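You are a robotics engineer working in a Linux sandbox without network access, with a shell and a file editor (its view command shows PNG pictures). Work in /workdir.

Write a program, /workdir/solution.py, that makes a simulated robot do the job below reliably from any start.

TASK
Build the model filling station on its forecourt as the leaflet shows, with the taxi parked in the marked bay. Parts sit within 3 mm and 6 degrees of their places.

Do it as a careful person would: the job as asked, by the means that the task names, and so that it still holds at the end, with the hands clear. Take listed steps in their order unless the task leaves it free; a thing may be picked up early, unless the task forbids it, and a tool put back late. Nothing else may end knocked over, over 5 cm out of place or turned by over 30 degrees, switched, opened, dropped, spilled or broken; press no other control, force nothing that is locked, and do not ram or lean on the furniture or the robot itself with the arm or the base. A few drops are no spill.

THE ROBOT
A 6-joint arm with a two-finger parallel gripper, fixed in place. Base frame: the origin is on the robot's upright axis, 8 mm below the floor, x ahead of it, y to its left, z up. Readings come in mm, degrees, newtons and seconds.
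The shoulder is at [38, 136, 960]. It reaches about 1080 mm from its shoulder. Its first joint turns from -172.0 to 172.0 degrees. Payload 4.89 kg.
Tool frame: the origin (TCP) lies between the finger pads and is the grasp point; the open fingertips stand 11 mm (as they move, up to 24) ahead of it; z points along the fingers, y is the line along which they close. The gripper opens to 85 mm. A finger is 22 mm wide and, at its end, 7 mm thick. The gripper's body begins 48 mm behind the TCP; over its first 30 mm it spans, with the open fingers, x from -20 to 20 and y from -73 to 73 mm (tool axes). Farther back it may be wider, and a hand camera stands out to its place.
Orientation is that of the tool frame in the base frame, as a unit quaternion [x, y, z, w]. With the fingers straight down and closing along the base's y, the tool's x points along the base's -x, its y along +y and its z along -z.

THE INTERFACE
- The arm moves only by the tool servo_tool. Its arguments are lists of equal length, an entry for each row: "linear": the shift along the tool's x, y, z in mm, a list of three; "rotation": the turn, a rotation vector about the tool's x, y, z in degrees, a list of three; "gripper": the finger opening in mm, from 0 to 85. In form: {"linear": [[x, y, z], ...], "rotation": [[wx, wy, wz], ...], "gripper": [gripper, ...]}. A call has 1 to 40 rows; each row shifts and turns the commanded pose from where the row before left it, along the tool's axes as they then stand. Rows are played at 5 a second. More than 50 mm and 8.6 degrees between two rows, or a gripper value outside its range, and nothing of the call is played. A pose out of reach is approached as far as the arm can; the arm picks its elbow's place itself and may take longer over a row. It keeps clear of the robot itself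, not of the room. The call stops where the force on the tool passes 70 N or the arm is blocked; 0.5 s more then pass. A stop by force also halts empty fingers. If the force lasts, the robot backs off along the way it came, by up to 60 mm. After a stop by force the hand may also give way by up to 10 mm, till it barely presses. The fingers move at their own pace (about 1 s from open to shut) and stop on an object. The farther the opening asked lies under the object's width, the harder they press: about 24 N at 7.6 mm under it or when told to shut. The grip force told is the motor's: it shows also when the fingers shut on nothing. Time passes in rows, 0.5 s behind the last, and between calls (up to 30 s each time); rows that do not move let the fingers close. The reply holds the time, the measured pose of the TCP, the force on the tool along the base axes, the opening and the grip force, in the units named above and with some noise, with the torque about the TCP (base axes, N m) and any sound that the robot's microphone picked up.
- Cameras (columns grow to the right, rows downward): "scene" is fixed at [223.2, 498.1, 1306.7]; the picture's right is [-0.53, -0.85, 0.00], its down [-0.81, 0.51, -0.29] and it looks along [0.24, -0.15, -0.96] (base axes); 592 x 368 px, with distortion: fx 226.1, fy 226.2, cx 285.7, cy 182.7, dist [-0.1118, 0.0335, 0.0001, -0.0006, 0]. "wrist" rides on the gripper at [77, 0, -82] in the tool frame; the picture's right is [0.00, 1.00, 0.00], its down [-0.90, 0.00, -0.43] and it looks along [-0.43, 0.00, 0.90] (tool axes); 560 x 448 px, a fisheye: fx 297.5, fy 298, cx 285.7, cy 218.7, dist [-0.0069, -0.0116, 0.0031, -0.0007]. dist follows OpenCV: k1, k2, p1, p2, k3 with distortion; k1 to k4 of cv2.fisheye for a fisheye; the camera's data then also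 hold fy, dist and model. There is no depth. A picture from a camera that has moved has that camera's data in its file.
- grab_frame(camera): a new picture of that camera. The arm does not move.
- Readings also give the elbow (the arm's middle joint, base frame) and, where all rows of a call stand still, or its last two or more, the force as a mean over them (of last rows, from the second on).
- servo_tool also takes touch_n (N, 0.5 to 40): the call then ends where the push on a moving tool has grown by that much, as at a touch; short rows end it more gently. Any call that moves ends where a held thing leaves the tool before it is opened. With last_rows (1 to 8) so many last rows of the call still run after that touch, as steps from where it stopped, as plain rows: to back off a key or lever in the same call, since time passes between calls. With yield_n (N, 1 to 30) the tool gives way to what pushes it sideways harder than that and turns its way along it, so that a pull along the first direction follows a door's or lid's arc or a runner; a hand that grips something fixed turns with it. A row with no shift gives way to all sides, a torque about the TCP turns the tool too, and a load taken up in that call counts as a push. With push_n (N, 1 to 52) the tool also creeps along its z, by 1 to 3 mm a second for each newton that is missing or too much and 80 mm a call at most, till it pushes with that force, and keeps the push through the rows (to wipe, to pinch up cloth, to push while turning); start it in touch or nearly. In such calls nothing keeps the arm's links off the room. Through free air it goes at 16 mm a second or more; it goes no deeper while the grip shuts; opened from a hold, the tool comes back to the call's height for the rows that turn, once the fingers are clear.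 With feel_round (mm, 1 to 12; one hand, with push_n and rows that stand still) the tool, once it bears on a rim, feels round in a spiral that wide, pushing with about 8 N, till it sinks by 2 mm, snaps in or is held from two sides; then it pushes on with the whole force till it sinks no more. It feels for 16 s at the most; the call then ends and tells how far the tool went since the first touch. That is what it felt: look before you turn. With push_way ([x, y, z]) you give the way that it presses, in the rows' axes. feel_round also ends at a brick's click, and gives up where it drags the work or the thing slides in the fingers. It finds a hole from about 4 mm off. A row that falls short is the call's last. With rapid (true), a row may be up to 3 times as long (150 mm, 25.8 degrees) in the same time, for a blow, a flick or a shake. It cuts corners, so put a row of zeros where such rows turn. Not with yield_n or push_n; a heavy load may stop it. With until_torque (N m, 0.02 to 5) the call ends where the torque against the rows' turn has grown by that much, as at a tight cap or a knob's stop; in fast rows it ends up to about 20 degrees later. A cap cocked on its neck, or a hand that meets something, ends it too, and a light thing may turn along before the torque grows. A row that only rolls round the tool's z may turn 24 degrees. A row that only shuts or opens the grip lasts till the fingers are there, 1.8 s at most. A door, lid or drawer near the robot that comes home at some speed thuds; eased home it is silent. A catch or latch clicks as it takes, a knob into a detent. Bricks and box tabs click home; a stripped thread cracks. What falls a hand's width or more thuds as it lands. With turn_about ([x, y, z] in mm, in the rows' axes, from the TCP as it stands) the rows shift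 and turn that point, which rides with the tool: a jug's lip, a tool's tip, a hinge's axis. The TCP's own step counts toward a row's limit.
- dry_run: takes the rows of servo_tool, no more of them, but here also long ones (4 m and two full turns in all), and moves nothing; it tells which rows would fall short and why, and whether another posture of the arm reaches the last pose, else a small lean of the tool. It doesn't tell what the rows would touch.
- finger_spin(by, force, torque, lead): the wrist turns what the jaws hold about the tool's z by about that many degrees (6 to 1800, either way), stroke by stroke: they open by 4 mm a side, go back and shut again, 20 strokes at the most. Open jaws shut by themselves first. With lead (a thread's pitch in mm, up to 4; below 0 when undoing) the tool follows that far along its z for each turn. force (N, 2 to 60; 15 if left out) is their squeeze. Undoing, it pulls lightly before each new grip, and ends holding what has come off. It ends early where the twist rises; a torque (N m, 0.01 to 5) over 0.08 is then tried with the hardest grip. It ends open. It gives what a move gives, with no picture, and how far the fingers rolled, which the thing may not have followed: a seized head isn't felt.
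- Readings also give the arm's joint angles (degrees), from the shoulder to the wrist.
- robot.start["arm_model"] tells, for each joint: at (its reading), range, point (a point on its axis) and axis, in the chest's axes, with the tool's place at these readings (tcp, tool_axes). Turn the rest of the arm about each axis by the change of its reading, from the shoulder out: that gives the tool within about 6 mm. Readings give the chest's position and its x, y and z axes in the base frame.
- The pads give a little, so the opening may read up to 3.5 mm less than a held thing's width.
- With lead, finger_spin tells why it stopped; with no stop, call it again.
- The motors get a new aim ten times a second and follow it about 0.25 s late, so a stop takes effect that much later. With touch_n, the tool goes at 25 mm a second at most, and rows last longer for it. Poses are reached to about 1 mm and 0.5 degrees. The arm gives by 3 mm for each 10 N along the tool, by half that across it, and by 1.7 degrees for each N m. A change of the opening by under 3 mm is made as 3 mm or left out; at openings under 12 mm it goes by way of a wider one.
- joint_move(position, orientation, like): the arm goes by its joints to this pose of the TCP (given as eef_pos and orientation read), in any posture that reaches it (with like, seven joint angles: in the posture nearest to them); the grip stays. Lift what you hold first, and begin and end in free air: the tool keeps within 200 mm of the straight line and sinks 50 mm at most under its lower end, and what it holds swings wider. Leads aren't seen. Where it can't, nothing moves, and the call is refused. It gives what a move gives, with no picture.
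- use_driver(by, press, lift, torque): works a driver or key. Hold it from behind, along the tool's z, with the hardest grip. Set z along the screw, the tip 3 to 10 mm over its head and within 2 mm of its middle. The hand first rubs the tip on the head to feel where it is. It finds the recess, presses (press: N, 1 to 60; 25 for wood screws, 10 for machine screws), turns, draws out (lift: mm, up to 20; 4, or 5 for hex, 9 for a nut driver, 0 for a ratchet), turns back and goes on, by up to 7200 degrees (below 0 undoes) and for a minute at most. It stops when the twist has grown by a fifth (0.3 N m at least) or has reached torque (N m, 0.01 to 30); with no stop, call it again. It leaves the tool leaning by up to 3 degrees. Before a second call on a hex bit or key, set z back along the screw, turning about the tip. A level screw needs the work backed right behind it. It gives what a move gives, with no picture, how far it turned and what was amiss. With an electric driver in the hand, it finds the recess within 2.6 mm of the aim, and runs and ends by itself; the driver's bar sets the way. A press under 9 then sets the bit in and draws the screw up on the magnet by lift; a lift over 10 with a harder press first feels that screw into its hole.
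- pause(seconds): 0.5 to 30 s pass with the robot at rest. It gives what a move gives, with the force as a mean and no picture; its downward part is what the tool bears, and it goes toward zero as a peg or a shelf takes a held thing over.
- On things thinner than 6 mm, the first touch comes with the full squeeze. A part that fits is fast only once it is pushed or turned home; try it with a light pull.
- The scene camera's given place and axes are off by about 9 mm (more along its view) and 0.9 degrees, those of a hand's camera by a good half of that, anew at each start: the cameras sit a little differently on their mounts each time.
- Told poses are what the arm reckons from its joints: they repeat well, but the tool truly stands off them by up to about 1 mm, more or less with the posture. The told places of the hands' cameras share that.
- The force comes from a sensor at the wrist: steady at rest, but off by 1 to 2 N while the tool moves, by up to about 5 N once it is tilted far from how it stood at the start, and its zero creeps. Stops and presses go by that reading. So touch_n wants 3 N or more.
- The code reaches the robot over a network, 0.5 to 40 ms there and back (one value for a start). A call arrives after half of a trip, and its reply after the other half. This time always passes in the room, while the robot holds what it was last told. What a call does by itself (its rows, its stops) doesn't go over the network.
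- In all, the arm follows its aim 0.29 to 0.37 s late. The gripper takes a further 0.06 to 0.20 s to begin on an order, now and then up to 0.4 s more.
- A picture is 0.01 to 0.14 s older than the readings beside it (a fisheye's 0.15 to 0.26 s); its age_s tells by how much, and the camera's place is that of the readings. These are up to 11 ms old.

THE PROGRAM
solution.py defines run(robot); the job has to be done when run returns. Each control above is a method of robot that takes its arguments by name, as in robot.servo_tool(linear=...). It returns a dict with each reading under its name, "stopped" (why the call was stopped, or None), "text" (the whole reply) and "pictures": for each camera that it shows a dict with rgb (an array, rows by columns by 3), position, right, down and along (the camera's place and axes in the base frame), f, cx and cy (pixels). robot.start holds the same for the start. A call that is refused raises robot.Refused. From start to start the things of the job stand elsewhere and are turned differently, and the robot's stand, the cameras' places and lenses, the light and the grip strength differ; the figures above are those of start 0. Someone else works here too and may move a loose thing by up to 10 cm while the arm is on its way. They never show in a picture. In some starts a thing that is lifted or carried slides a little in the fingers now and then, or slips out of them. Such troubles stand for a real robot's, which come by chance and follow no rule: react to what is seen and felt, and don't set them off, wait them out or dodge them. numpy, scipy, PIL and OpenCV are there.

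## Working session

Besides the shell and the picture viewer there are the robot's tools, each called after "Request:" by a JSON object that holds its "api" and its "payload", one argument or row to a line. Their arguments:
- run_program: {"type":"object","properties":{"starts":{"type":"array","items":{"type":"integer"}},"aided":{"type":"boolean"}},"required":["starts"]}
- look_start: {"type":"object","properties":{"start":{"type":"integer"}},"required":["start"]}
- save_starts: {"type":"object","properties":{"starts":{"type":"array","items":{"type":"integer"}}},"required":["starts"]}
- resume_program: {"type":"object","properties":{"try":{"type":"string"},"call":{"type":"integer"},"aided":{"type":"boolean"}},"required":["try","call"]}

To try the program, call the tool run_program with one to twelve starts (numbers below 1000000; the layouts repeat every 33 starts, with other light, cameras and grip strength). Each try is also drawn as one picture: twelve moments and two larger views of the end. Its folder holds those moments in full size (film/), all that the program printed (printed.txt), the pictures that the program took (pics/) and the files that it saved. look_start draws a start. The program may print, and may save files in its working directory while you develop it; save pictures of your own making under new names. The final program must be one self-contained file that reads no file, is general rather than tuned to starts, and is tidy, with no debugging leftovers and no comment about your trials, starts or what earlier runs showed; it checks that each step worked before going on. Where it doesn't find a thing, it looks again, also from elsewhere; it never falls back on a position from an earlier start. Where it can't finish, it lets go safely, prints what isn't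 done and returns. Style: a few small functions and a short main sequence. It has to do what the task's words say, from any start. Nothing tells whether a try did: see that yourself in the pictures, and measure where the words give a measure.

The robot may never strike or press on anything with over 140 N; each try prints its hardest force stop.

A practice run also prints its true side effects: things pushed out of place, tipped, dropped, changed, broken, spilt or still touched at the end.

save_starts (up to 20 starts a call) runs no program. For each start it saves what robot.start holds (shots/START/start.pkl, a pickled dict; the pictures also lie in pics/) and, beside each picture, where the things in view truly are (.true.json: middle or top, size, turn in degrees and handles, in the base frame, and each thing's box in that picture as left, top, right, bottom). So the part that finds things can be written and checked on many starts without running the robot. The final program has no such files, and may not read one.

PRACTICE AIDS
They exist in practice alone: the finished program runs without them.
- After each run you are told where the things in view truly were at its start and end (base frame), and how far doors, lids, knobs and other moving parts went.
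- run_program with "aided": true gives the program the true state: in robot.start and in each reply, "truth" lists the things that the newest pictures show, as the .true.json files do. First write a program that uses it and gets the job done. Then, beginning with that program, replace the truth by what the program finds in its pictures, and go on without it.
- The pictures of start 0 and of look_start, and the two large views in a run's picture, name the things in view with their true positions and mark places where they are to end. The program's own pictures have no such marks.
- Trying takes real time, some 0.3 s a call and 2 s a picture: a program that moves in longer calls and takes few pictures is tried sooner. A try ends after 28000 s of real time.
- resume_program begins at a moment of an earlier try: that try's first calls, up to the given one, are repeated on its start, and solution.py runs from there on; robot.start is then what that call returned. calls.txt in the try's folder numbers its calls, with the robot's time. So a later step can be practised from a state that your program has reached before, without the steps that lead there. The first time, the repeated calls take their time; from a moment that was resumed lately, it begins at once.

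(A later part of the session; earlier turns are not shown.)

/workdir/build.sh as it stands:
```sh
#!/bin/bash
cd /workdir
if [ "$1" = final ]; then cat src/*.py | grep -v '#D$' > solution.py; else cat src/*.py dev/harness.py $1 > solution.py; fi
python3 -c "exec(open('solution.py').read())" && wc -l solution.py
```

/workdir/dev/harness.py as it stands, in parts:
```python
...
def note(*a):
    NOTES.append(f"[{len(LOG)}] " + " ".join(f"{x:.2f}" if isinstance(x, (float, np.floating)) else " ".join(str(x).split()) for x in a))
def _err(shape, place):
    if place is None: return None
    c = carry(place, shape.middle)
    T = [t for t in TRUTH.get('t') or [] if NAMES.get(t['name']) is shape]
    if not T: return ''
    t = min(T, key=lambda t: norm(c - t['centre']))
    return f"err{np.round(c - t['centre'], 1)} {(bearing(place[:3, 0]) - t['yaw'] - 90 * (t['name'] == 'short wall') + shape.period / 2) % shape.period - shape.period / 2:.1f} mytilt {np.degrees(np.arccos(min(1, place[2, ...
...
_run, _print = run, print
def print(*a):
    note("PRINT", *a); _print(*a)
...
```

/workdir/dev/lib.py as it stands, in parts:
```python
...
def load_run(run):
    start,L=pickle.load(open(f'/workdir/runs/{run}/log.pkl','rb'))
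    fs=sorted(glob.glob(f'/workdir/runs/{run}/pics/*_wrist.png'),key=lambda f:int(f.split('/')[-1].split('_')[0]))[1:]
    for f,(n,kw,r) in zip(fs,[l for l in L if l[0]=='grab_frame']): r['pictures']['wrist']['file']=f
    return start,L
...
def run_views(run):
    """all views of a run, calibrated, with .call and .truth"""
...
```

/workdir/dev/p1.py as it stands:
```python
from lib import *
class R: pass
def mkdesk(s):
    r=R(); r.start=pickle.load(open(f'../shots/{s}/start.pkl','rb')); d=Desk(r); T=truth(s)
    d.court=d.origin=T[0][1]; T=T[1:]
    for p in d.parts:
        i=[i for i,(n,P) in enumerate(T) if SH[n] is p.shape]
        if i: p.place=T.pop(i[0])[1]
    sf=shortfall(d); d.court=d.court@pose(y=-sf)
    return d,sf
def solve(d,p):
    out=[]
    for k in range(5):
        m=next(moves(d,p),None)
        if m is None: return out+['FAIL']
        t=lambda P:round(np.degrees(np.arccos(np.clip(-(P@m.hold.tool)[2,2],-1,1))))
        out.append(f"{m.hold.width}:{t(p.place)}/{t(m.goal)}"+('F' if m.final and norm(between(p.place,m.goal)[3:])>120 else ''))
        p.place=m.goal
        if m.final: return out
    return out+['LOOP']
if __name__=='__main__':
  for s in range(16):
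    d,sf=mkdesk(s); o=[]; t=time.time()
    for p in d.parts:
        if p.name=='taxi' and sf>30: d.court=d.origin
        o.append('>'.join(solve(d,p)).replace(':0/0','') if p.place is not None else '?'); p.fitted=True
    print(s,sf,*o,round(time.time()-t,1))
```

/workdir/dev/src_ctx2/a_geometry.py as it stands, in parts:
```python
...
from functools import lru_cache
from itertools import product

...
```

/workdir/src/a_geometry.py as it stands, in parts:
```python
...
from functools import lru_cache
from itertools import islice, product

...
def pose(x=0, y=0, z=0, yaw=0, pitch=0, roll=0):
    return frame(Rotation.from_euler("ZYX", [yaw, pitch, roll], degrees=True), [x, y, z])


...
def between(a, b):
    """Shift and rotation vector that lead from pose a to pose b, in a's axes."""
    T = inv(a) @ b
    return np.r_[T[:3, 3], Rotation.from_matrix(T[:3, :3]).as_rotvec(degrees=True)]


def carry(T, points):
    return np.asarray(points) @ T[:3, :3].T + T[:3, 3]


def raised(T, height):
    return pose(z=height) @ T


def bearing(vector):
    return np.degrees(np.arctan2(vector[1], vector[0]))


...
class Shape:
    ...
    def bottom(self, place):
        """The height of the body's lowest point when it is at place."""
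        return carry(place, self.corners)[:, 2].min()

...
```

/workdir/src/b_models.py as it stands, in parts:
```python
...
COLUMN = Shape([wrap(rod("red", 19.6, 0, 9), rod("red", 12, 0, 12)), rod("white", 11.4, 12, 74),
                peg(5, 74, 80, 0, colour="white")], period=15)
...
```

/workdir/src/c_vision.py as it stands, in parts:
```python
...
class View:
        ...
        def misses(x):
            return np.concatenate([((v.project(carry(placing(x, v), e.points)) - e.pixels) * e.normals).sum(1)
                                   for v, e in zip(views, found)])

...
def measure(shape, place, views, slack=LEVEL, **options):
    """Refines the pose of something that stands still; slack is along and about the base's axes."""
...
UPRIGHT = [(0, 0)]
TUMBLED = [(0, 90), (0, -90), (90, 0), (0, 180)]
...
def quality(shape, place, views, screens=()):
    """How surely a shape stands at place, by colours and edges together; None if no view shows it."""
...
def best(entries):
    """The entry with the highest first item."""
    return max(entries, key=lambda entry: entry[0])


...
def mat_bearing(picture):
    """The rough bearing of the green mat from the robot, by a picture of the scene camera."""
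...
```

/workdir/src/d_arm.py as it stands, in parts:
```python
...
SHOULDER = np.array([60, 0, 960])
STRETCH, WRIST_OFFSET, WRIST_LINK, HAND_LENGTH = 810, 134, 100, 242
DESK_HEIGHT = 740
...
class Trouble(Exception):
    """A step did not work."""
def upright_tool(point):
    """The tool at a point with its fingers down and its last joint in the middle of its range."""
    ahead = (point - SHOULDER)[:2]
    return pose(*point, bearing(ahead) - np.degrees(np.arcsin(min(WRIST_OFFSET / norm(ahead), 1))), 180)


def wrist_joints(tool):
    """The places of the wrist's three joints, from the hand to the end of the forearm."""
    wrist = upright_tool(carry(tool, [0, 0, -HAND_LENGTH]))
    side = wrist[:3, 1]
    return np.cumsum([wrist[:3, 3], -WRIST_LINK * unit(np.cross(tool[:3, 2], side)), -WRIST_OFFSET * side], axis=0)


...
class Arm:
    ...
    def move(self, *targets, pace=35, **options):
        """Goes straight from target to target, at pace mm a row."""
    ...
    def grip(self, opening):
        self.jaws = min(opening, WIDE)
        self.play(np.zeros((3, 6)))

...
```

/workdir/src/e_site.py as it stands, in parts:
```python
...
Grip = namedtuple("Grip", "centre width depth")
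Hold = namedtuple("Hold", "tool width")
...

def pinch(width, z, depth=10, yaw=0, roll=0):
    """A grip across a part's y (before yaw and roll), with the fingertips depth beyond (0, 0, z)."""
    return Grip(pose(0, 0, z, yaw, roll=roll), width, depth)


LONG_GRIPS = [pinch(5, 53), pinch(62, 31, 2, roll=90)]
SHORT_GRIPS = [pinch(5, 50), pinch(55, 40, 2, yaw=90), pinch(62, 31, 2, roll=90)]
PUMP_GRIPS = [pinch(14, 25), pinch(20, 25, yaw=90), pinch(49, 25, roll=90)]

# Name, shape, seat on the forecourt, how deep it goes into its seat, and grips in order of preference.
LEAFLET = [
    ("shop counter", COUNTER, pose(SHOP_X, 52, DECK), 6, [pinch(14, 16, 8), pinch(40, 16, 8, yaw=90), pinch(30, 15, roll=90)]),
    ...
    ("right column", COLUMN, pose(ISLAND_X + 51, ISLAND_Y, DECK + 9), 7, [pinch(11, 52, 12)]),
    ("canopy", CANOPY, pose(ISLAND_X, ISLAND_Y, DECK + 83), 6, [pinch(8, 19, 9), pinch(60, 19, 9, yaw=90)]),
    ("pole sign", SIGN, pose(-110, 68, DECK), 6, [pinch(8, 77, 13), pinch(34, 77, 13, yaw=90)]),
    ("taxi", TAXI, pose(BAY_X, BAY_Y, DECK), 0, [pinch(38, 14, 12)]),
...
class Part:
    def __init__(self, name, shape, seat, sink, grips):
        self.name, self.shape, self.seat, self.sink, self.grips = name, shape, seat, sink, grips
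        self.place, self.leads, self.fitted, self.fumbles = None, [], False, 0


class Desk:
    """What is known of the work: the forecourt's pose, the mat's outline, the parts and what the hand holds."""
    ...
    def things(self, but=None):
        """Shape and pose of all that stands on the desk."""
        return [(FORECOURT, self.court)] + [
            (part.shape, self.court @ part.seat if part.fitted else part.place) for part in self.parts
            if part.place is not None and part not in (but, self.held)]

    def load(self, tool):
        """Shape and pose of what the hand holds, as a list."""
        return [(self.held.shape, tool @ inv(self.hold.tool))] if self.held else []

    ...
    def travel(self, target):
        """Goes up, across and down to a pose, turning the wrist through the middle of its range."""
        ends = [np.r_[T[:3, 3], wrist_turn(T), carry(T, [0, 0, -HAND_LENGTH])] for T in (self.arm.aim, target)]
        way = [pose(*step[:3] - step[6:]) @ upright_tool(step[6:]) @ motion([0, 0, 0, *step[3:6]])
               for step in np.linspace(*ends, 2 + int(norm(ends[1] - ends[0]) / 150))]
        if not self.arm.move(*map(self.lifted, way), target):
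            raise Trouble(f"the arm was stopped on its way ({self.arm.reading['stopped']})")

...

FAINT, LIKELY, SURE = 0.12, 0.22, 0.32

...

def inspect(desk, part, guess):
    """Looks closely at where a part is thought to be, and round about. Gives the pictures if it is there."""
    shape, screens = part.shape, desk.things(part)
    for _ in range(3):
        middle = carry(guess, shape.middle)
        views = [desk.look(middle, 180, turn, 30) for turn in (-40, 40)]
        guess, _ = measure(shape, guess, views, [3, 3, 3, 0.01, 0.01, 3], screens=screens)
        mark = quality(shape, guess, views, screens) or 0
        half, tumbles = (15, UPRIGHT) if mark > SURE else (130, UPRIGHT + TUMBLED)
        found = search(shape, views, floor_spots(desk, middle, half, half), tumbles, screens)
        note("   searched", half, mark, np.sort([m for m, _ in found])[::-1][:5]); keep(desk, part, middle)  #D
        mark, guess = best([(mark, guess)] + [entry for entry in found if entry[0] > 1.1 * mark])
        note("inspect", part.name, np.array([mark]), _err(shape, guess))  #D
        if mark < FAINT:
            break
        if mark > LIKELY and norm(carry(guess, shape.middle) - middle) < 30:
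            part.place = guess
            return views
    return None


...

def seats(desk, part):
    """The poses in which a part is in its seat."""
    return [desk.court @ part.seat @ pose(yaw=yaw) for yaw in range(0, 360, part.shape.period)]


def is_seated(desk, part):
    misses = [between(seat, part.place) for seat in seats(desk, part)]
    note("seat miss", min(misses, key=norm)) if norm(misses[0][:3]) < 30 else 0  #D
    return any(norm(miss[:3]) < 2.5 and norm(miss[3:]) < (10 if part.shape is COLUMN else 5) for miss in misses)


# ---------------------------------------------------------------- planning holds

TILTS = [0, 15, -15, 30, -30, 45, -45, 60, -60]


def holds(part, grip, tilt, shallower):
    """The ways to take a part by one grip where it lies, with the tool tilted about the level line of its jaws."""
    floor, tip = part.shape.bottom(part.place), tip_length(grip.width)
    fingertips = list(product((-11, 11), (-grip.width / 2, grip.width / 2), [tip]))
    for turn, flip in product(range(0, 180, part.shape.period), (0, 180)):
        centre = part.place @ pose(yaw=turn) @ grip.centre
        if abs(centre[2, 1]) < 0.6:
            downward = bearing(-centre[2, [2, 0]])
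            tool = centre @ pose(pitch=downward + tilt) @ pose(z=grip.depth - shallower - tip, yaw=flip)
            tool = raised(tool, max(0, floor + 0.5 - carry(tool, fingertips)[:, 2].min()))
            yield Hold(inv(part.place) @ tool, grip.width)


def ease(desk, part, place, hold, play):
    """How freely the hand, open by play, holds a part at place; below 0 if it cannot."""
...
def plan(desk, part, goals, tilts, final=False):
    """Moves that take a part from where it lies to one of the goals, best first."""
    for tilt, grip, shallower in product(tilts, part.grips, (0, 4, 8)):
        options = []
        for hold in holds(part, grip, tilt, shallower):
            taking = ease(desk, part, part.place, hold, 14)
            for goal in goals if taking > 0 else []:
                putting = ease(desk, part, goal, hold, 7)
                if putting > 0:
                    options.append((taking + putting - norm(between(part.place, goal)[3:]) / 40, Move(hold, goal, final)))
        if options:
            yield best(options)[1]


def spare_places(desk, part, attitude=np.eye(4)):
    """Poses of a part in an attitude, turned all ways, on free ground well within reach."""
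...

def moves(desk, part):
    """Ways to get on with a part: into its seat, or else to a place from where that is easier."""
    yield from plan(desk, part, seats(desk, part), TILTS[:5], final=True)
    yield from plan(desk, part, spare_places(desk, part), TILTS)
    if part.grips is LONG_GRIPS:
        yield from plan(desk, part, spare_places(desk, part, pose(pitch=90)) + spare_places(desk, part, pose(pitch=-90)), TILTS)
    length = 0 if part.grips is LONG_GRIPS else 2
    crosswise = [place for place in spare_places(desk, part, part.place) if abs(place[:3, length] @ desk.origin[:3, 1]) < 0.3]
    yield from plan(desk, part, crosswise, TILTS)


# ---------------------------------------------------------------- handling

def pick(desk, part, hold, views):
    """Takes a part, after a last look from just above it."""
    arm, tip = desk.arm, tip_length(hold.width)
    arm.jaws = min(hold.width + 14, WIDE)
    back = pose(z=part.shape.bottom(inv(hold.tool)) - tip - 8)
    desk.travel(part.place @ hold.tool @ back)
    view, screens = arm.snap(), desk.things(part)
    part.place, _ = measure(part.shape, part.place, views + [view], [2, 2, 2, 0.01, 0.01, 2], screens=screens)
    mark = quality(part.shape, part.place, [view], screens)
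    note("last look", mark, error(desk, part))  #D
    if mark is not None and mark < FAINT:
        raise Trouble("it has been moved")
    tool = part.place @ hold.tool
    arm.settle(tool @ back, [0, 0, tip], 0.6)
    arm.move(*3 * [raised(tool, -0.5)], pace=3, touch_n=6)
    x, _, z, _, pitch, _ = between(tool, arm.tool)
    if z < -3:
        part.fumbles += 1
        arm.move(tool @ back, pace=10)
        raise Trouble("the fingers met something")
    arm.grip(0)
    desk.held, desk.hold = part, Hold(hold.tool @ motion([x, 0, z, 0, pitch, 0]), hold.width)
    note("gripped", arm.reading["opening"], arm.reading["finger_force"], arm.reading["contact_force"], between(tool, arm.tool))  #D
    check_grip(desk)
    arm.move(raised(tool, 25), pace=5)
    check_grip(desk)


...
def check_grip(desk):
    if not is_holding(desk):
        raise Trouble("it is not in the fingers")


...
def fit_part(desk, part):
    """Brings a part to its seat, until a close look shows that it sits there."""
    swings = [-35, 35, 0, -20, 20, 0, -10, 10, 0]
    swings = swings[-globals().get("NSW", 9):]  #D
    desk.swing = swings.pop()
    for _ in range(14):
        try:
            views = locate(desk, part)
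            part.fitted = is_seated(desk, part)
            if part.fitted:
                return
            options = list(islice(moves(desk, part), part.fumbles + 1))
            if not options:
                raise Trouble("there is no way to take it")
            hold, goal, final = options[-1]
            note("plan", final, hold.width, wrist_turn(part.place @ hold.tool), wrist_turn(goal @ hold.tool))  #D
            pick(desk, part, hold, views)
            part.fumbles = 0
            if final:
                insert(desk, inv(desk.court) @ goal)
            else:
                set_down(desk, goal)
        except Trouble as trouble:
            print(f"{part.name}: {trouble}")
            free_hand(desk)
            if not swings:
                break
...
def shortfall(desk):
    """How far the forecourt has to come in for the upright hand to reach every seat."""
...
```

View /workdir/start0/pics/000_scene.png

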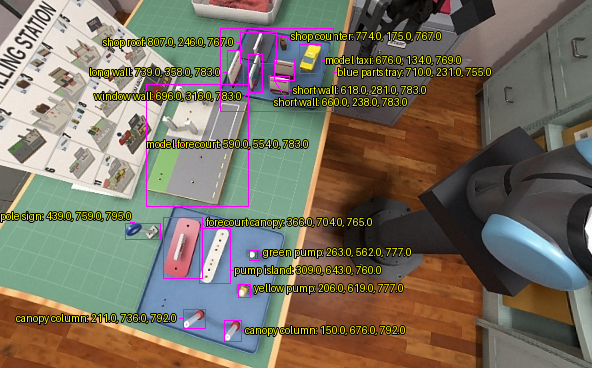

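```bash
cd /workdir/dev && nproc && cat > p3.py <<'EOF'
from p1 import *
from multiprocessing import Pool
def job(a):
    s,dy,dz=a
    d,sf=mkdesk(s); sh=pose(*(d.origin[:3,1]*dy+[0,0,dz]))
    d.court=d.origin=sh@d.origin
    for p in d.parts:
        if p.place is not None: p.place=sh@p.place
    sf=shortfall(d); d.court=d.court@pose(y=-sf-8*(sf>0)); o=[]
    for p in d.parts:
        if p.name=='taxi' and sf+8>30: d.court=d.origin
        if p.place is not None:
            r=norm((p.place[:3,3]-SHOULDER)[:2]); x='>'.join(solve(d,p)).replace(':0/0','')
            if '>' in x or 'FAIL' in x: o.append(f"{p.name}@{r:.0f} {x}")
        p.fitted=True
    return a,sf,o
if __name__=='__main__':
    for s in range(16):
        d,sf=mkdesk(s); print(s,sf,'court',round(norm((d.origin[:3,3]-SHOULDER)[:2])),round(d.origin[2,3]),' '.join('%4.0f'%norm((p.place[:3,3]-SHOULDER)[:2]) if p.place is not None else '   ?' for p in d.parts),'colyaw',[round(bearing((inv(d.origin)@p.place)[:3,0])) for p in d.parts if p.shape is COLUMN and p.place is not None])
    with Pool(4) as P:
        for a,sf,o in P.imap(job,[(s,dy,dz) for dy,dz in eval(sys.argv[1]) for s in range(16)]):
            if any('FAIL' in x or 'LOOP' in x for x in o) or a[1]==0: print(a,sf,' | '.join(o))
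EOF
time python3 p3.py "[(0,-10),(20,-10),(40,-10)]"
```

```text
2
0 0 court 767 748  735  710  768  625  645  786  690  598  636  751  682  768  848  630 colyaw [-2, -2]
1 25 court 804 746  633  677  737  594  601  730  772  684  735  852  790  843 1018  562 colyaw [0, 0]
2 15 court 810 748  692  737  794  650  670  810  733  641  679  794  725  916  931  653 colyaw [-1, -1]
3 40 court 835 733  741  752  811  667  683  822  749  658  701  817  750  997  834  660 colyaw [-2, -2]
4 0 court 786 731  670  704  763  620  638  759  703  610  644  757  685  782  858  659 colyaw [5, 5]
5 0 court 777 734  649  695  752  609  627  767  699  611  661  777  715  956  871  619 colyaw [-7, -7]
6 40 court 831 745  693  755  814  671  685  820  766  674  713  827  758  843  983  656 colyaw [0, 0]
7 100 court 883 740  729  769  829  686  696  827  823  732  776  891  824  899 1014  661 colyaw [0, 0]
8 60 court 849 742  655  776  835  692  706  841  788  697  737  853  784  864  969  696 colyaw [3, 3]
9 20 court 802 737  706  767  823  681  707  852  672  579  609  721  647  863  765  650 colyaw [-5, -5]
10 105 court 877 742  732  764  824  682  688  815  840  752  803  919  858  911 1014  645 colyaw [1, 1]
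11 100 court 897 734  833  836  894  751  770  909  794  702  732  843  768 1043  954  707 colyaw [2, 2]
12 80 court 876 739  767  816  876  732  744  829  774  682  724  839  770  980 1037  712 colyaw [-2, -2]
13 40 court 831 743  727  739  798  654  668  802  772  681  723  840  773 1024  956  637 colyaw [-1, -1]
14 85 court 883 732  652  701  683  705  758  815  789  696  731  844  772  868  986  862 colyaw [0, 0]
15 80 court 877 738  765  800  858  715  733  871  798  705  741  855  784  875 1027  710 colyaw [1, 1]
Still running in the background as job /tmp/bash_jobs.1000/567842398ee9 (pid 4042).
```

```bash
tail -n +18 /tmp/bash_jobs.1000/567842398ee9/stdout; cat /tmp/bash_jobs.1000/567842398ee9/stderr; cd /workdir/dev; cat reach.py | head -50
```

```text
(0, 0, -10) 0 
(1, 0, -10) 20 
(2, 0, -10) 15 
(3, 0, -10) 35 canopy@997 8:45/45>8
(4, 0, -10) 0 
(5, 0, -10) 0 
(6, 0, -10) 35 
(7, 0, -10) 95 
(8, 0, -10) 60 
(9, 0, -10) 15 
(10, 0, -10) 100 
(11, 0, -10) 95 canopy@1043 FAIL
(12, 0, -10) 75 pole sign@1037 8:45/45>8
(13, 0, -10) 40 canopy@1024 60:45/45>8
(14, 0, -10) 80 
(15, 0, -10) 80 pole sign@1027 34:45/45>8
(11, 20, -10) 115 canopy@1062 FAIL
(15, 20, -10) 100 pole sign@1045 FAIL
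(3, 40, -10) 75 canopy@1034 FAIL
(11, 40, -10) 120 long wall@933 5:45/45>5 | canopy@1081 FAIL | pole sign@992 34:45/45>8
(12, 40, -10) 115 long wall@914 5:45/45>5 | pole sign@1073 FAIL
(13, 40, -10) 80 canopy@1061 FAIL
(15, 40, -10) 120 pole sign@1064 FAIL

real	14m21.198s
user	28m31.272s
sys	0m0.229s
from cam import *
import json
np.set_printoptions(suppress=True,precision=0)
for s in range(16):
    d=pickle.load(open(f'../shots/{s}/start.pkl','rb'))
    T=json.load(open(f'../shots/{s}/pics/000_scene.true.json'))['things']
    F=T[0];m=d['arm_model'];P=np.array(m['point']);A=np.array(m['axis'])
    C=np.array(d['chest axes']).T
    o=np.array(d['chest position'])+C@P[0]
    perp=lambda v:np.linalg.norm(v-A[1]*(v@A[1]))
    D=lambda x,y:np.linalg.norm((np.array(F['centre'])+Rz(F['yaw'])@[x,y,0]-o)[:2])
    far=max(T[1:],key=lambda t:np.linalg.norm((np.array(t['centre'])-o)[:2]))
    print(s,o,d['chest axes'][0],round(perp(P[3]-P[1])),round(perp(P[4]-P[3])),'table',F['foot_top_z'][0],'back wall',round(D(78,81)),'sign',round(D(-112,70)),'rwall',round(D(128,48)),far['name'],round(np.linalg.norm((np.array(far['centre'])-o)[:2])), 'robot in F',Rz(F['yaw']).T@(o-F['centre']),np.round(d['joint angles']))
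```

```bash
cd /workdir/dev && python3 reach.py | cut -c1-150 | head -16; cat > p4.py <<'EOF'
from p1 import *
for s in range(16):
    d,sf=mkdesk(s); o=[]
    for p in d.parts[11:13]:
        r=p.place[:3,3]-SHOULDER
        if norm(r[:2])>940: o.append(f"{p.name} r {norm(r[:2]):.0f} in court {(inv(d.origin)@p.place)[:3,3].round()} yaw to court {bearing((inv(d.origin)@p.place)[:3,0]):.0f} yaw to radial {(bearing(p.place[:3,0])-bearing(r))%180:.0f}")
    print(s,*o)
EOF
python3 p4.py
```

```text
0 [ 60.   0. 960.] [1.0, 0.0, 0.0] 425 392 table 748.0 back wall 852 sign 843 rwall 826 pole sign 848 robot in F [ -10. -766.  177.] [  9. -14.   0. 1
1 [ 60.   0. 960.] [1.0, 0.0, 0.0] 425 392 table 746.0 back wall 873 sign 900 rwall 836 pole sign 1018 robot in F [ 161. -788.  179.] [ 24. -14.   0. 
2 [ 60.   0. 960.] [1.0, 0.0, 0.0] 425 392 table 748.0 back wall 891 sign 891 rwall 862 pole sign 931 robot in F [  33. -809.  177.] [ 12.  -9.   0. 1
3 [ 60.  -0. 960.] [1.0, -0.0002, 0.0] 425 392 table 733.0 back wall 915 sign 918 rwall 885 forecourt canopy 997 robot in F [  51. -834.  192.] [ -6. 
4 [ 60.   0. 960.] [1.0, 0.0004, 0.0] 425 392 table 731.0 back wall 869 sign 866 rwall 840 pole sign 858 robot in F [  23. -786.  194.] [ 43.   3.   0
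5 [ 60.  -0. 960.] [1.0, 0.0, 0.0] 425 392 table 734.0 back wall 860 sign 857 rwall 832 forecourt canopy 956 robot in F [  20. -777.  191.] [ 19.   3.
6 [ 60.   0. 960.] [1.0, -0.0003, 0.0] 425 392 table 745.0 back wall 911 sign 914 rwall 881 pole sign 982 robot in F [  49. -830.  180.] [ 62.   2.   
7 [ 60.  -0. 960.] [1.0, -0.0001, 0.0] 425 392 table 740.0 back wall 957 sign 973 rwall 923 pole sign 1014 robot in F [ 120. -875.  185.] [ 84.   5.  
8 [ 60.   0. 960.] [1.0, 0.0, 0.0] 425 392 table 742.0 back wall 923 sign 938 rwall 890 pole sign 969 robot in F [ 109. -841.  183.] [ 56.  -7.   0. 1
9 [ 60.  -0. 960.] [1.0, -0.0001, 0.0] 425 392 table 737.0 back wall 897 sign 860 rwall 879 forecourt canopy 863 robot in F [-139. -790.  188.] [ 15. 
10 [ 60.   0. 960.] [1.0, 0.0, 0.0] 425 392 table 742.0 back wall 942 sign 976 rwall 903 pole sign 1014 robot in F [ 211. -851.  183.] [ 34.  -9.   0.
11 [ 60.   0. 960.] [1.0, 0.0, 0.0] 425 392 table 734.0 back wall 980 sign 976 rwall 952 forecourt canopy 1043 robot in F [  16. -897.  191.] [ 76.  1
12 [ 60.   0. 960.] [1.0, 0.0, 0.0] 425 392 table 739.0 back wall 956 sign 957 rwall 927 pole sign 1037 robot in F [  41. -875.  186.] [ 18. -10.   0.
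13 [ 60.   0. 960.] [1.0, 0.0002, 0.0] 425 392 table 743.0 back wall 908 sign 918 rwall 876 forecourt canopy 1024 robot in F [  82. -827.  182.] [ 46.
14 [ 60.   0. 960.] [1.0, 0.0, 0.0] 425 392 table 732.0 back wall 966 sign 963 rwall 937 pole sign 986 robot in F [  24. -883.  193.] [61. 14.  0. 84.
15 [ 60.   0. 960.] [1.0, 0.0003, 0.0] 425 392 table 738.0 back wall 957 sign 959 rwall 927 pole sign 1027 robot in F [  51. -875.  187.] [ -7.   8.  
0
1 pole sign r 1018 in court [-366.   84.    0.] yaw to court 111 yaw to radial 170
2
3 canopy r 997 in court [-310.   95.    0.] yaw to court -24 yaw to radial 45
4
5 canopy r 956 in court [-368.   97.    0.] yaw to court -31 yaw to radial 35
6 pole sign r 983 in court [-312.   84.    0.] yaw to court -9 yaw to radial 59
7 pole sign r 1014 in court [-285.   54.    0.] yaw to court 104 yaw to radial 170
8 pole sign r 969 in court [-370.    1.    0.] yaw to court -53 yaw to radial 7
9
10 pole sign r 1014 in court [-427.  -63.    4.] yaw to court 44 yaw to radial 95
11 canopy r 1043 in court [-340.   83.    0.] yaw to court 170 yaw to radial 60 pole sign r 954 in court [-219.   27.    0.] yaw to court 150 yaw to radial 46
12 canopy r 980 in court [-246.   62.    0.] yaw to court 179 yaw to radial 72 pole sign r 1037 in court [-418.   56.    0.] yaw to court -42 yaw to radial 22
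13 canopy r 1024 in court [-355.  100.    0.] yaw to court -180 yaw to radial 65 pole sign r 956 in court [-422.  -15.    4.] yaw to court -90 yaw to radial 148
14 pole sign r 986 in court [-355.   27.    0.] yaw to court 34 yaw to radial 101
15 pole sign r 1027 in court [-297.   91.    0.] yaw to court -128 yaw to radial 122
```

```bash
cd /workdir && cat > dev/x3.py <<'EOF'

def _run(robot):
    desk = Desk(robot); arm = desk.arm
    h = mat_bearing(robot.start["pictures"]["scene"])
    for tilt, yaw in ((45, 0), (45, 40)):
        def tool(r): return upright_tool(carry(pose(*SHOULDER[:2], 0, h + 35), [r, 0, 1050])) @ pose(yaw=yaw) @ pose(pitch=-tilt)
        st = lambda T: norm(wrist_joints(T)[2] - SHOULDER)
        desk.travel(tool(900))
        for s in (800, 808, 810, 812, 814, 815, 816, 818):
            r = next(r for r in np.arange(900, 1200, .2) if st(tool(r)) > s)
            ok = arm.move(tool(r), tool(r), tool(r), pace=5)
            _print(tilt, yaw, s, round(r), ok, np.round(between(tool(r), arm.tool), 1), round(arm.reading["joint angles"][3], 1), round(arm.reading["t"], 1), np.round(tool(r)[:3, 2], 2))
EOF
./build.sh dev/x3.py
```

```text
1206 solution.py
```

Request:
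{"api": "run_program", "payload": {
  "starts": [11],
  "aided": true
}}

```text
start 11: the program ran to its end; ended at 37 s after 18 calls; force stops 0; side effects: none; picture: runs/013_start11/film.png
truly, at the start (base frame, mm): model forecourt middle [737.0, 589.0, 769.0], turned -50.0 degrees; shop counter middle [875.0, 170.0, 753.0], turned 84.0 degrees; long wall middle [871.0, 377.0, 769.0], turned -49.0 degrees; window wall middle [825.0, 338.0, 769.0], turned -49.0 degrees; short wall middle [745.0, 309.0, 769.0], turned -49.0 degrees; short wall middle [784.0, 263.0, 769.0], turned -49.0 degrees; shop roof middle [931.0, 260.0, 753.0], turned -49.0 degrees; pump island middle [455.0, 689.0, 746.0], turned -52.0 degrees; green pump middle [405.0, 611.0, 763.0], turned -36.0 degrees; yellow pump middle [352.0, 671.0, 763.0], turned -56.0 degrees; canopy column middle [362.0, 787.0, 778.0], turned -48.0 degrees; canopy column middle [298.0, 730.0, 778.0], turned -48.0 degrees; forecourt canopy middle [582.0, 903.0, 747.0], turned 120.0 degrees; pole sign middle [617.0, 774.0, 781.0], turned 100.0 degrees; model taxi middle [741.0, 190.0, 755.0], turned -43.0 degrees
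truly, at the end (base frame, mm): model forecourt middle [737.0, 589.0, 769.0], turned -50.0 degrees; shop counter middle [875.0, 170.0, 753.0], turned 84.0 degrees; long wall middle [871.0, 377.0, 769.0], turned -49.0 degrees; window wall middle [825.0, 338.0, 769.0], turned -49.0 degrees; short wall middle [745.0, 309.0, 769.0], turned -49.0 degrees; short wall middle [784.0, 263.0, 769.0], turned -49.0 degrees; shop roof middle [931.0, 260.0, 753.0], turned -49.0 degrees; pump island middle [455.0, 689.0, 746.0], turned -52.0 degrees; green pump middle [405.0, 611.0, 763.0], turned -36.0 degrees; yellow pump middle [352.0, 671.0, 763.0], turned -56.0 degrees; canopy column middle [362.0, 787.0, 778.0], turned -48.0 degrees; canopy column middle [298.0, 730.0, 778.0], turned -48.0 degrees; forecourt canopy middle [582.0, 903.0, 747.0], turned 120.0 degrees; pole sign middle [617.0, 774.0, 781.0], turned 100.0 degrees; model taxi middle [741.0, 190.0, 755.0], turned -43.0 degrees; model filling station leaflet middle [897.0, 784.0, 866.0], turned -50.0 degrees
45 0 800 1028 True [ 2.   0.3 -0.3 -0.2  0.2 -0.2] 24.2 11.4 [ 0.5   0.5  -0.71]
45 0 808 1036 True [ 2.   0.3 -0.9 -0.1  0.2 -0.1] 18.4 13.0 [ 0.5   0.5  -0.71]
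45 0 810 1038 True [ 1.9 -0.1 -0.2 -0.1  0.2 -0.1] 16.0 14.3 [ 0.5   0.5  -0.71]
45 0 812 1040 True [ 2.4 -0.3 -0.4 -0.1  0.2 -0.1] 14.6 15.6 [ 0.5   0.5  -0.71]
45 0 814 1042 True [ 1.9  0.4 -0.5 -0.1  0.2 -0.1] 11.5 17.0 [ 0.5   0.5  -0.71]
45 0 815 1043 True [ 1.7  0.2  0.  -0.1  0.2 -0.1] 9.4 18.3 [ 0.5   0.5  -0.71]
45 0 816 1044 True [ 1.8 -0.7 -0.4 -0.1  0.2 -0.1] 8.4 19.6 [ 0.5   0.5  -0.71]
45 0 818 1046 True [ 2.1 -0.3 -0.  -0.1  0.2 -0.1] 2.6 21.0 [ 0.5   0.5  -0.71]
45 40 800 972 True [ 1.6 -1.1  0.2  0.1  0.   0.1] 24.4 27.4 [ 0.71  0.05 -0.71]
45 40 808 980 True [ 1.7 -0.6  0.5  0.1  0.1  0.1] 17.8 28.9 [ 0.71  0.05 -0.71]
45 40 810 982 True [ 1.4 -0.9 -0.2  0.2  0.   0.1] 16.2 30.2 [ 0.71  0.05 -0.71]
45 40 812 985 True [ 0.9 -0.5  0.2  0.2  0.   0.1] 12.9 31.5 [ 0.71  0.05 -0.71]
45 40 814 987 True [ 1.1 -1.   0.1  0.2  0.1  0.1] 11.1 32.8 [ 0.71  0.05 -0.71]
45 40 815 988 True [ 1.2 -0.9 -0.2  0.2  0.   0.1] 9.9 34.2 [ 0.71  0.05 -0.71]
45 40 816 989 True [ 1.3 -0.7 -0.3  0.2  0.1  0.2] 7.4 35.5 [ 0.71  0.05 -0.71]
45 40 818 991 True [ 1.7 -1.1 -0.   0.2 -0.1  0.2] 3.4 36.8 [ 0.71  0.05 -0.71]
```

```bash
cd /workdir && sed -i 's/STRETCH, WRIST_OFFSET, WRIST_LINK, HAND_LENGTH = 810/STRETCH, WRIST_OFFSET, WRIST_LINK, HAND_LENGTH = 815/' src/d_arm.py && python3 - <<'EOF'
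import re
s=open('src/e_site.py').read()
s=s.replace('''def pinch(width, z, depth=10, yaw=0, roll=0):
    """A grip across a part's y (before yaw and roll), with the fingertips depth beyond (0, 0, z)."""
    return Grip(pose(0, 0, z, yaw, roll=roll), width, depth)''','''def pinch(width, z, depth=10, yaw=0, roll=0, x=0):
    """A grip across a part's y (before yaw and roll), with the fingertips depth beyond (x, 0, z)."""
    return Grip(pose(x, 0, z, yaw, roll=roll), width, depth)''')
open('src/e_site.py','w').write(s)
EOF
cd dev && cat > p5.py <<'EOF'
from p1 import *
d,sf=mkdesk(11)
for p in d.parts: p.place=None
d.origin=d.court=raised(d.origin,-6)
def maxr(p,grips,yaw,tilts):
    lo,hi=850,1150
    while hi-lo>3:
        r=(lo+hi)/2; p.place=pose(*SHOULDER[:2],0,60)@pose(r,0,d.origin[2,3],yaw)
        ok=any(ease(d,p,p.place,h,14)>0 for t in tilts for g in grips for s in (0,4,8) for h in holds(p,g,t,s))
        lo,hi=(r,hi) if ok else (lo,r)
    return round(lo)
T=[0,30,-30,45,-45,60,-60]; T2=[0,30,-30,40,-40,45,-45,50,-50,55,-55,60,-60]
c,s=d.parts[11:13]
for n,p,g,t in [('canopy',c,c.grips,T),('fine',c,c.grips,T2),('off',c,[pinch(8,19,9,x=22),pinch(8,19,9,x=-22)],T),('off fine',c,[pinch(8,19,9,x=22),pinch(8,19,9,x=-22)],T2),('twist',c,[pinch(59,19,9,yaw=75),pinch(59,19,9,yaw=105)],T),('plate',c,[pinch(60,4,3,x=45),pinch(60,4,3,x=-45)],T2),('sign',s,s.grips,T),('fine',s,s.grips,T2),('pole',s,[pinch(8,32,8,yaw=45),pinch(8,32,8,yaw=135)],T)]:
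    print('%-9s'%n,*['%4d'%maxr(p,g,y,t) for y in range(0,180,15)],flush=True)
EOF
time python3 p5.py
```

```text
canopy    1077 1073 1059 1040 1047 1066 1073 1068 1054 1030 1052 1070
fine      1082 1082 1066 1040 1052 1070 1077 1075 1061 1038 1056 1075
off       1098 1094 1077 1054 1014  951  904  948  998 1038 1068 1091
off fine  1105 1103 1084 1054 1014  951  904  951 1000 1040 1073 1096
twist      951  988 1021 1047 1066 1073 1068 1073 1068 1054 1030 1005
plate     1120 1120 1098 1066 1021  948  909  951 1005 1052 1089 1110
sign      1094 1089 1070 1045 1059 1082 1091 1087 1070 1045 1061 1084
fine      1094 1089 1070 1045 1061 1082 1091 1087 1070 1045 1061 1084
pole      1042 1054 1070 1080 1075 1061 1042 1054 1070 1080 1075 1061
real	0m9.261s
user	0m15.987s
sys	0m0.052s
```

```bash
cd /workdir && python3 - <<'EOF'
s=open('src/e_site.py').read()
def rep(a,b):
    global s
    assert s.count(a)==1,(s.count(a),a)
    s=s.replace(a,b)
rep('''PUMP_GRIPS = [pinch(14, 25), pinch(20, 25, yaw=90), pinch(49, 25, roll=90)]
''','''PUMP_GRIPS = [pinch(14, 25), pinch(20, 25, yaw=90), pinch(49, 25, roll=90)]
CANOPY_GRIPS = [pinch(8, 19, 9), pinch(60, 19, 9, yaw=90), pinch(8, 19, 9, x=22), pinch(8, 19, 9, x=-22)]
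SIGN_GRIPS = [pinch(8, 77, 13), pinch(34, 77, 13, yaw=90), pinch(8, 32, 8, yaw=45), pinch(8, 32, 8, yaw=135)]
''')
rep('6, [pinch(8, 19, 9), pinch(60, 19, 9, yaw=90)]),','6, CANOPY_GRIPS),')
rep('6, [pinch(8, 77, 13), pinch(34, 77, 13, yaw=90)]),','6, SIGN_GRIPS),')
rep('''        self.place, self.leads, self.fitted, self.fumbles = None, [], False, 0
''','''        self.place, self.leads, self.fumbles = None, [], []
        self.fitted = self.doubted = False
''')
# seats before inspect
seat=s[s.index('def seats(desk, part):'):s.index('# ---------------------------------------------------------------- planning holds')]
s=s.replace(seat,'')
seat=seat.replace('def is_seated(desk, part):','def is_seated(desk, part, place):').replace('between(seat, part.place)','between(seat, place)')
rep('def inspect(desk, part, guess):',seat+'def inspect(desk, part, guess):')
rep('''        half, tumbles = (15, UPRIGHT) if mark > SURE else (130, UPRIGHT + TUMBLED)
''','''        note("inspect", part.name, np.array([mark]), _err(shape, guess)) if is_seated(desk, part, guess) else 0  #D
        if mark > EXPECTED and is_seated(desk, part, guess):
            part.place = guess
            return views
        half, tumbles = (15, UPRIGHT) if mark > SURE else (130, UPRIGHT + TUMBLED)
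''')
rep('FAINT, LIKELY, SURE = 0.12, 0.22, 0.32','FAINT, EXPECTED, LIKELY, SURE = 0.12, 0.17, 0.22, 0.32')
rep('part.fitted = is_seated(desk, part)','part.fitted = is_seated(desk, part, part.place)')
rep('''    note("seat miss", min(misses, key=norm)) if norm(misses[0][:3]) < 30 else 0  #D
''','''    note("seat miss", min(misses, key=norm)) if norm(misses[0][:3]) < 30 and place is part.place else 0  #D
''')
rep('TILTS = [0, 15, -15, 30, -30, 45, -45, 60, -60]','TILTS = [0, 15, -15, 30, -30, 45, -45, 51, -51, 60, -60]')
rep('''            yield Hold(inv(part.place) @ tool, grip.width)
''','''            if part.shape.bottom(inv(tool) @ part.place) < tip - 3 and not any(is_like(tool, T) for T in part.fumbles):
                yield Hold(inv(part.place) @ tool, grip.width)
''')
rep('''def holds(part, grip, tilt, shallower):''','''def is_like(tool, other):
    """Whether two tool poses put the fingers in much the same place."""
    return norm(carry(tool, [0, 0, -50]) - carry(other, [0, 0, -50])) < 3 and abs(tool[:3, 1] @ other[:3, 1]) > 0.8


def holds(part, grip, tilt, shallower):''')
rep('product(tilts, part.grips, (0, 4, 8))','product(tilts, part.grips[:2] if final else part.grips, (0, 4, 8))')
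rep('norm(between(part.place, goal)[3:]) / 40','norm(between(part.place, goal)[3:]) / 25')
rep('''    if mark is not None and mark < FAINT:
        raise Trouble("it has been moved")
    tool = part.place @ hold.tool
''','''    part.doubted = not part.doubted and mark is not None and mark < FAINT
    if part.doubted:
        raise Trouble("it seems to have been moved")
    tool = part.place @ hold.tool
    part.fumbles.append(tool)
''')
rep('''        part.fumbles += 1
''','')
rep('''    check_grip(desk)
    arm.move(raised(tool, 25), pace=5)
''','''    check_grip(desk)
    part.fumbles.clear()
    arm.move(raised(tool, 25), pace=5)
''')
rep('''            options = list(islice(moves(desk, part), part.fumbles + 1))
            if not options:
                raise Trouble("there is no way to take it")
            hold, goal, final = options[-1]
''','''            hold, goal, final = next(moves(desk, part))
''')
rep('''            part.fumbles = 0
''','')
rep('''    yield from plan(desk, part, crosswise, TILTS)
''','''    yield from plan(desk, part, crosswise, TILTS)
    raise Trouble("there is no way to take it")
''')
open('src/e_site.py','w').write(s)
s=open('src/a_geometry.py').read()
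rep('from itertools import islice, product','from itertools import product')
open('src/a_geometry.py','w').write(s)
s=open('dev/p1.py').read()
rep('''        m=next(moves(d,p),None)
        if m is None: return out+['FAIL']''','''        try: m=next_move(d,p)
        except Trouble: return out+['FAIL']''')
open('dev/p1.py','w').write(s)
EOF
python3 - <<'EOF'
s=open('/workdir/src/e_site.py').read()
def rep(a,b):
    global s
    assert s.count(a)==1,(s.count(a),a)
    s=s.replace(a,b)
rep('''    """Moves that take a part from where it lies to one of the goals, best first."""''','''    """The easiest move that takes a part from where it lies to one of the goals, or None."""''')
rep('''            yield best(options)[1]
''','''            return best(options)[1]
    return None
''')
a=s.index('def moves(desk, part):'); b=s.index('# ---------------------------------------------------------------- handling')
s=s[:a]+'''def halfway_places(desk, part):
    """Sets of poses from which a part is easier to fit: upright, on end, or turned to lie across the desk."""
    yield spare_places(desk, part)
    if part.grips is LONG_GRIPS:
        yield spare_places(desk, part, pose(pitch=90)) + spare_places(desk, part, pose(pitch=-90))
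    length = 0 if part.grips is LONG_GRIPS else 2
    yield [place for place in spare_places(desk, part, part.place) if abs(place[:3, length] @ desk.origin[:3, 1]) < 0.3]


def next_move(desk, part):
    """The way to get on with a part: into its seat, or else to a place from where that is easier."""
    detours = (plan(desk, part, places, TILTS) for places in halfway_places(desk, part))
    move = plan(desk, part, seats(desk, part), TILTS[:5], final=True) or next(filter(None, detours), None)
    if not move:
        raise Trouble("there is no way to take it")
    return move


'''+s[b:]
rep('next(moves(desk, part))','next_move(desk, part)')
open('/workdir/src/e_site.py','w').write(s)
EOF
cd /workdir && ./build.sh && cd dev && cat p2.py s3.py && python3 s1.py "011*" q last
```

```text
1213 solution.py
from p1 import *
rng=np.random.default_rng(int(sys.argv[2]))
for s in eval(sys.argv[1]):
    d,sf=mkdesk(s)
    for p in d.parts:
        o=[];t=time.time(); home=p.place
        if p.name not in('right short wall','yellow pump','right column'):
          for k in range(5):
            for _ in range(50):
                u=rng.uniform(.2,.8); c=home[:3,3]*(1-u)+u*(d.court@p.seat)[:3,3]+rng.normal(0,25,3); tb=TUMBLED[rng.integers(2 if 'wall' in p.name or 'sign' in p.name or 'column' in p.name else 4)]
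                on=(abs(carry(inv(d.court),c))[:2]<[150,100]).all()
                P=pose(*c[:2],d.origin[2,3]+DECK*on,rng.uniform(0,360))@p.shape.resting(*tb)
                if d.clearance(p.shape,raised(P,3),d.things(p))>2: break
            p.place=P; o.append(f"{tb}"*(tb not in TUMBLED[:2])+'>'.join(solve(d,p)).replace(':0/0',''))
          print(s,p.name,'|'.join(o),round(time.time()-t,1),flush=True)
        p.fitted=True
import re,sys,glob
for f in sorted(glob.glob(f'/workdir/runs/{sys.argv[1]}/notes.txt')):
    out=[];on=False
    for l in open(f):
        w=l.split()
        if len(w)<2: continue
        if w[1]=='DROP': out.append(f"{w[0]}{' '.join(w[2:-2])[-11:]} h{float(w[-2]):.0f}"+('C' if float(w[-1]) else '')); on=True
        if w[1]=='inspect' and on: out[-1]+=' t'+w[-1]; on=False
    print(f.split('/')[-2],' | '.join(out))
q
  shop counter      0.46 0.48 0.48 0.49 0.51 0.51 0.51 0.52 0.52 0.52 0.52 0.53 0.53 0.53 0.55 0.55 0.55 0.55 0.56 0.57 0.57 0.57
  window wall       0.37 0.42 0.43 0.44 0.46 0.46 0.47 0.48 0.48 0.49 0.49 0.50 0.51 0.52 0.53 0.53 0.54 0.54 0.55 0.55 0.55 0.56
  long wall         0.60 0.61 0.65 0.68 0.68 0.68 0.68 0.69 0.69 0.69 0.70 0.71 0.72 0.72 0.73 0.73 0.74 0.74 0.75 0.77 0.78 0.78
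  left short wall   0.45 0.49 0.50 0.50 0.53 0.55 0.56 0.57 0.59 0.60 0.60 0.60 0.61 0.61 0.62 0.62 0.62 0.62 0.63 0.63 0.63 0.65
  right short wall  0.53 0.58 0.60 0.60 0.60 0.60 0.61 0.61 0.61 0.61 0.61 0.61 0.63 0.63 0.63 0.63 0.63 0.64 0.64 0.65 0.65 0.66
  roof              0.62 0.64 0.65 0.65 0.65 0.66 0.66 0.67 0.67 0.68 0.69 0.71 0.72 0.75 0.76 0.76 0.76 0.76 0.77 0.78 0.79 0.79
  pump island       0.32 0.32 0.33 0.34 0.35 0.36 0.36 0.36 0.37 0.39 0.39 0.49 0.51 0.52 0.52 0.54 0.63 0.70 0.70 0.71 0.71 0.72
  green pump        0.33 0.33 0.34 0.34 0.34 0.35 0.36 0.37 0.38 0.38 0.38 0.39 0.39 0.40 0.40 0.41 0.41 0.42 0.44 0.45 0.47 0.48
  yellow pump       0.30 0.32 0.33 0.36 0.36 0.36 0.38 0.38 0.38 0.38 0.39 0.39 0.39 0.39 0.39 0.39 0.40 0.40 0.41 0.42 0.43 0.47
  left column       0.42 0.46 0.48 0.51 0.53 0.53 0.53 0.54 0.55 0.55 0.55 0.55 0.56 0.56 0.57 0.58 0.59 0.59 0.60 0.61 0.62 0.66
  right column      0.31 0.35 0.36 0.37 0.37 0.38 0.39 0.39 0.39 0.40 0.41 0.43 0.43 0.44 0.46 0.51 0.52 0.56 0.61 0.62 0.63 0.63
  canopy            0.39 0.45 0.56 0.59 0.60 0.60 0.60 0.62 0.63 0.63 0.64 0.64 0.65 0.65 0.65 0.66 0.67 0.69 0.69 0.70 0.71 0.71
  pole sign         0.35 0.36 0.37 0.38 0.42 0.42 0.43 0.44 0.45 0.47 0.47 0.50 0.50 0.50 0.51 0.51 0.52 0.53 0.57 0.57 0.59 0.59
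  taxi              0.37 0.40 0.40 0.40 0.41 0.41 0.41 0.41 0.42 0.42 0.42 0.42 0.43 0.43 0.43 0.44 0.44 0.44 0.44 0.48 0.49 0.50
last
  shop counter      0.42 0.57 0.58 0.59 0.60 0.60 0.60 0.62 0.63 0.64 0.67 0.69
  window wall       0.39 0.45 0.52 0.52 0.55 0.57 0.58 0.62 0.63 0.63 0.65 0.69
  long wall         0.32 0.49 0.55 0.56 0.59 0.59 0.60 0.61 0.62 0.62 0.62 0.68
  left short wall   0.54 0.56 0.60 0.60 0.62 0.64 0.67 0.68 0.71 0.71 0.73 0.75
  right short wall  0.56 0.58 0.61 0.61 0.62 0.63 0.64 0.66 0.71 0.72 0.72 0.73
  roof              0.00 0.76 0.76 0.78 0.79 0.82 0.82 0.83 0.83 0.85 0.88 0.88 0.89
  pump island       0.42 0.43 0.44 0.47 0.49 0.49 0.52 0.55 0.56 0.57 0.57 0.61 0.68 0.70 0.71 0.71 0.72 0.73 0.73 0.73 0.74 0.74
  green pump        0.20 0.48 0.50 0.56 0.57 0.57 0.59 0.59 0.59 0.59 0.61
  yellow pump       0.35 0.40 0.41 0.44 0.45 0.48 0.48 0.49 0.51 0.53 0.54
  left column       0.44 0.46 0.49 0.52 0.54 0.54 0.56 0.56 0.57 0.58 0.61
  right column      0.40 0.42 0.43 0.52 0.53 0.53 0.56 0.58 0.60 0.62 0.71
  canopy            0.31 0.52 0.53 0.66 0.72 0.72 0.75 0.76 0.82 0.82 0.84 0.87 0.93
  pole sign         0.41 0.51 0.51 0.56 0.57 0.59 0.63 0.65 0.68 0.68 0.69 0.70 0.72
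  taxi              0.35 0.49 0.49 0.50 0.50 0.51 0.52 0.53 0.53 0.56 0.56 0.61
```

```bash
cd /workdir/dev && cat > q2.py <<'EOF'
from lib import *
from collections import defaultdict
from multiprocessing import Pool
class R: pass
def job(run):
    V,_=run_views(run); K=pickle.load(open(f'../runs/{run}/kept.pkl','rb')); st,L=load_run(run)
    r=R(); r.start=st; d=Desk(r); out=[]
    for call,name,middle,court,origin,mat,mount,gains,ps in K:
        if norm(middle[:2]-court[:2,3])>170: continue
        views=[v for v in V if v.call<=call][-2:]
        for v in views: v.mount,v.gains=mount,gains
        d.court,d.origin,d.mat=court,origin,mat
        for p,(pl,f) in zip(d.parts,ps): p.place,p.fitted=pl,f or p.name==name
        for p in [p for p in d.parts if not p.fitted][:2]:
            sc=d.things(p); g,_=measure(p.shape,court@p.seat,views,[3,3,3,.01,.01,3],screens=sc)
            out.append((p.name,quality(p.shape,g,views,sc) or 0,norm(between(court@p.seat,g)[:3])))
    return out
if __name__=='__main__':
    D=defaultdict(list)
    with Pool(2) as P:
        for o in P.map(job,[f.split('/')[-1] for f in glob.glob('../runs/012*') if os.path.exists(f+'/kept.pkl')]):
            for n,q,e in o: D[n].append((q,e))
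    for n in D: print('%-17s'%n,' '.join('%.2f(%.0f)'%x for x in sorted(D[n])[::-1][:8]))
EOF
time python3 q2.py
```

```text
window wall       0.05(5) 0.05(8) 0.05(6) 0.04(3) 0.04(5) 0.04(8) 0.04(6) 0.04(6)
long wall         0.09(2) 0.08(9) 0.05(2) 0.05(4) 0.05(3) 0.04(2) 0.04(6) 0.03(5)
left short wall   0.18(3) 0.14(2) 0.13(3) 0.12(5) 0.12(3) 0.11(3) 0.11(2) 0.08(2)
right short wall  0.06(6) 0.06(7) 0.06(4) 0.05(4) 0.05(3) 0.05(3) 0.04(5) 0.04(4)
roof              0.04(5) 0.03(3) 0.03(4) 0.02(3) 0.02(4) 0.01(3) 0.01(5) 0.01(2)
pump island       0.03(3) 0.03(3) 0.02(1) 0.02(1) 0.02(5) 0.01(2) 0.01(2) 0.01(2)
green pump        0.01(3) 0.00(3) 0.00(5) 0.00(3)
shop counter      0.01(2) 0.01(4) 0.01(7) 0.01(4) 0.01(4) 0.01(4) 0.01(9) 0.01(5)
real	0m17.419s
user	0m31.211s
sys	0m1.966s
```

```bash
cd /workdir && sed -i 's/FAINT, EXPECTED, LIKELY, SURE = 0.12, 0.17, 0.22, 0.32/FAINT, LIKELY, SURE = 0.12, 0.21, 0.32/; s/mark > EXPECTED/mark > LIKELY/' src/e_site.py && ./build.sh && cd dev && timeout 550 python3 p3.py "[(0,-10)]" | tail -16
```

```text
1213 solution.py
(0, 0, -10) 0 
(1, 0, -10) 15 
(2, 0, -10) 10 
(3, 0, -10) 30 
(4, 0, -10) 0 
(5, 0, -10) 0 
(6, 0, -10) 30 
(7, 0, -10) 90 
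(8, 0, -10) 55 
(9, 0, -10) 10 
(10, 0, -10) 95 
(11, 0, -10) 90 canopy@1043 60:45/45>8
(12, 0, -10) 70 pole sign@1037 8:45/45>8
(13, 0, -10) 35 canopy@1024 60:45/45>8
(14, 0, -10) 75 
(15, 0, -10) 75 pole sign@1027 34:45/45>8
```

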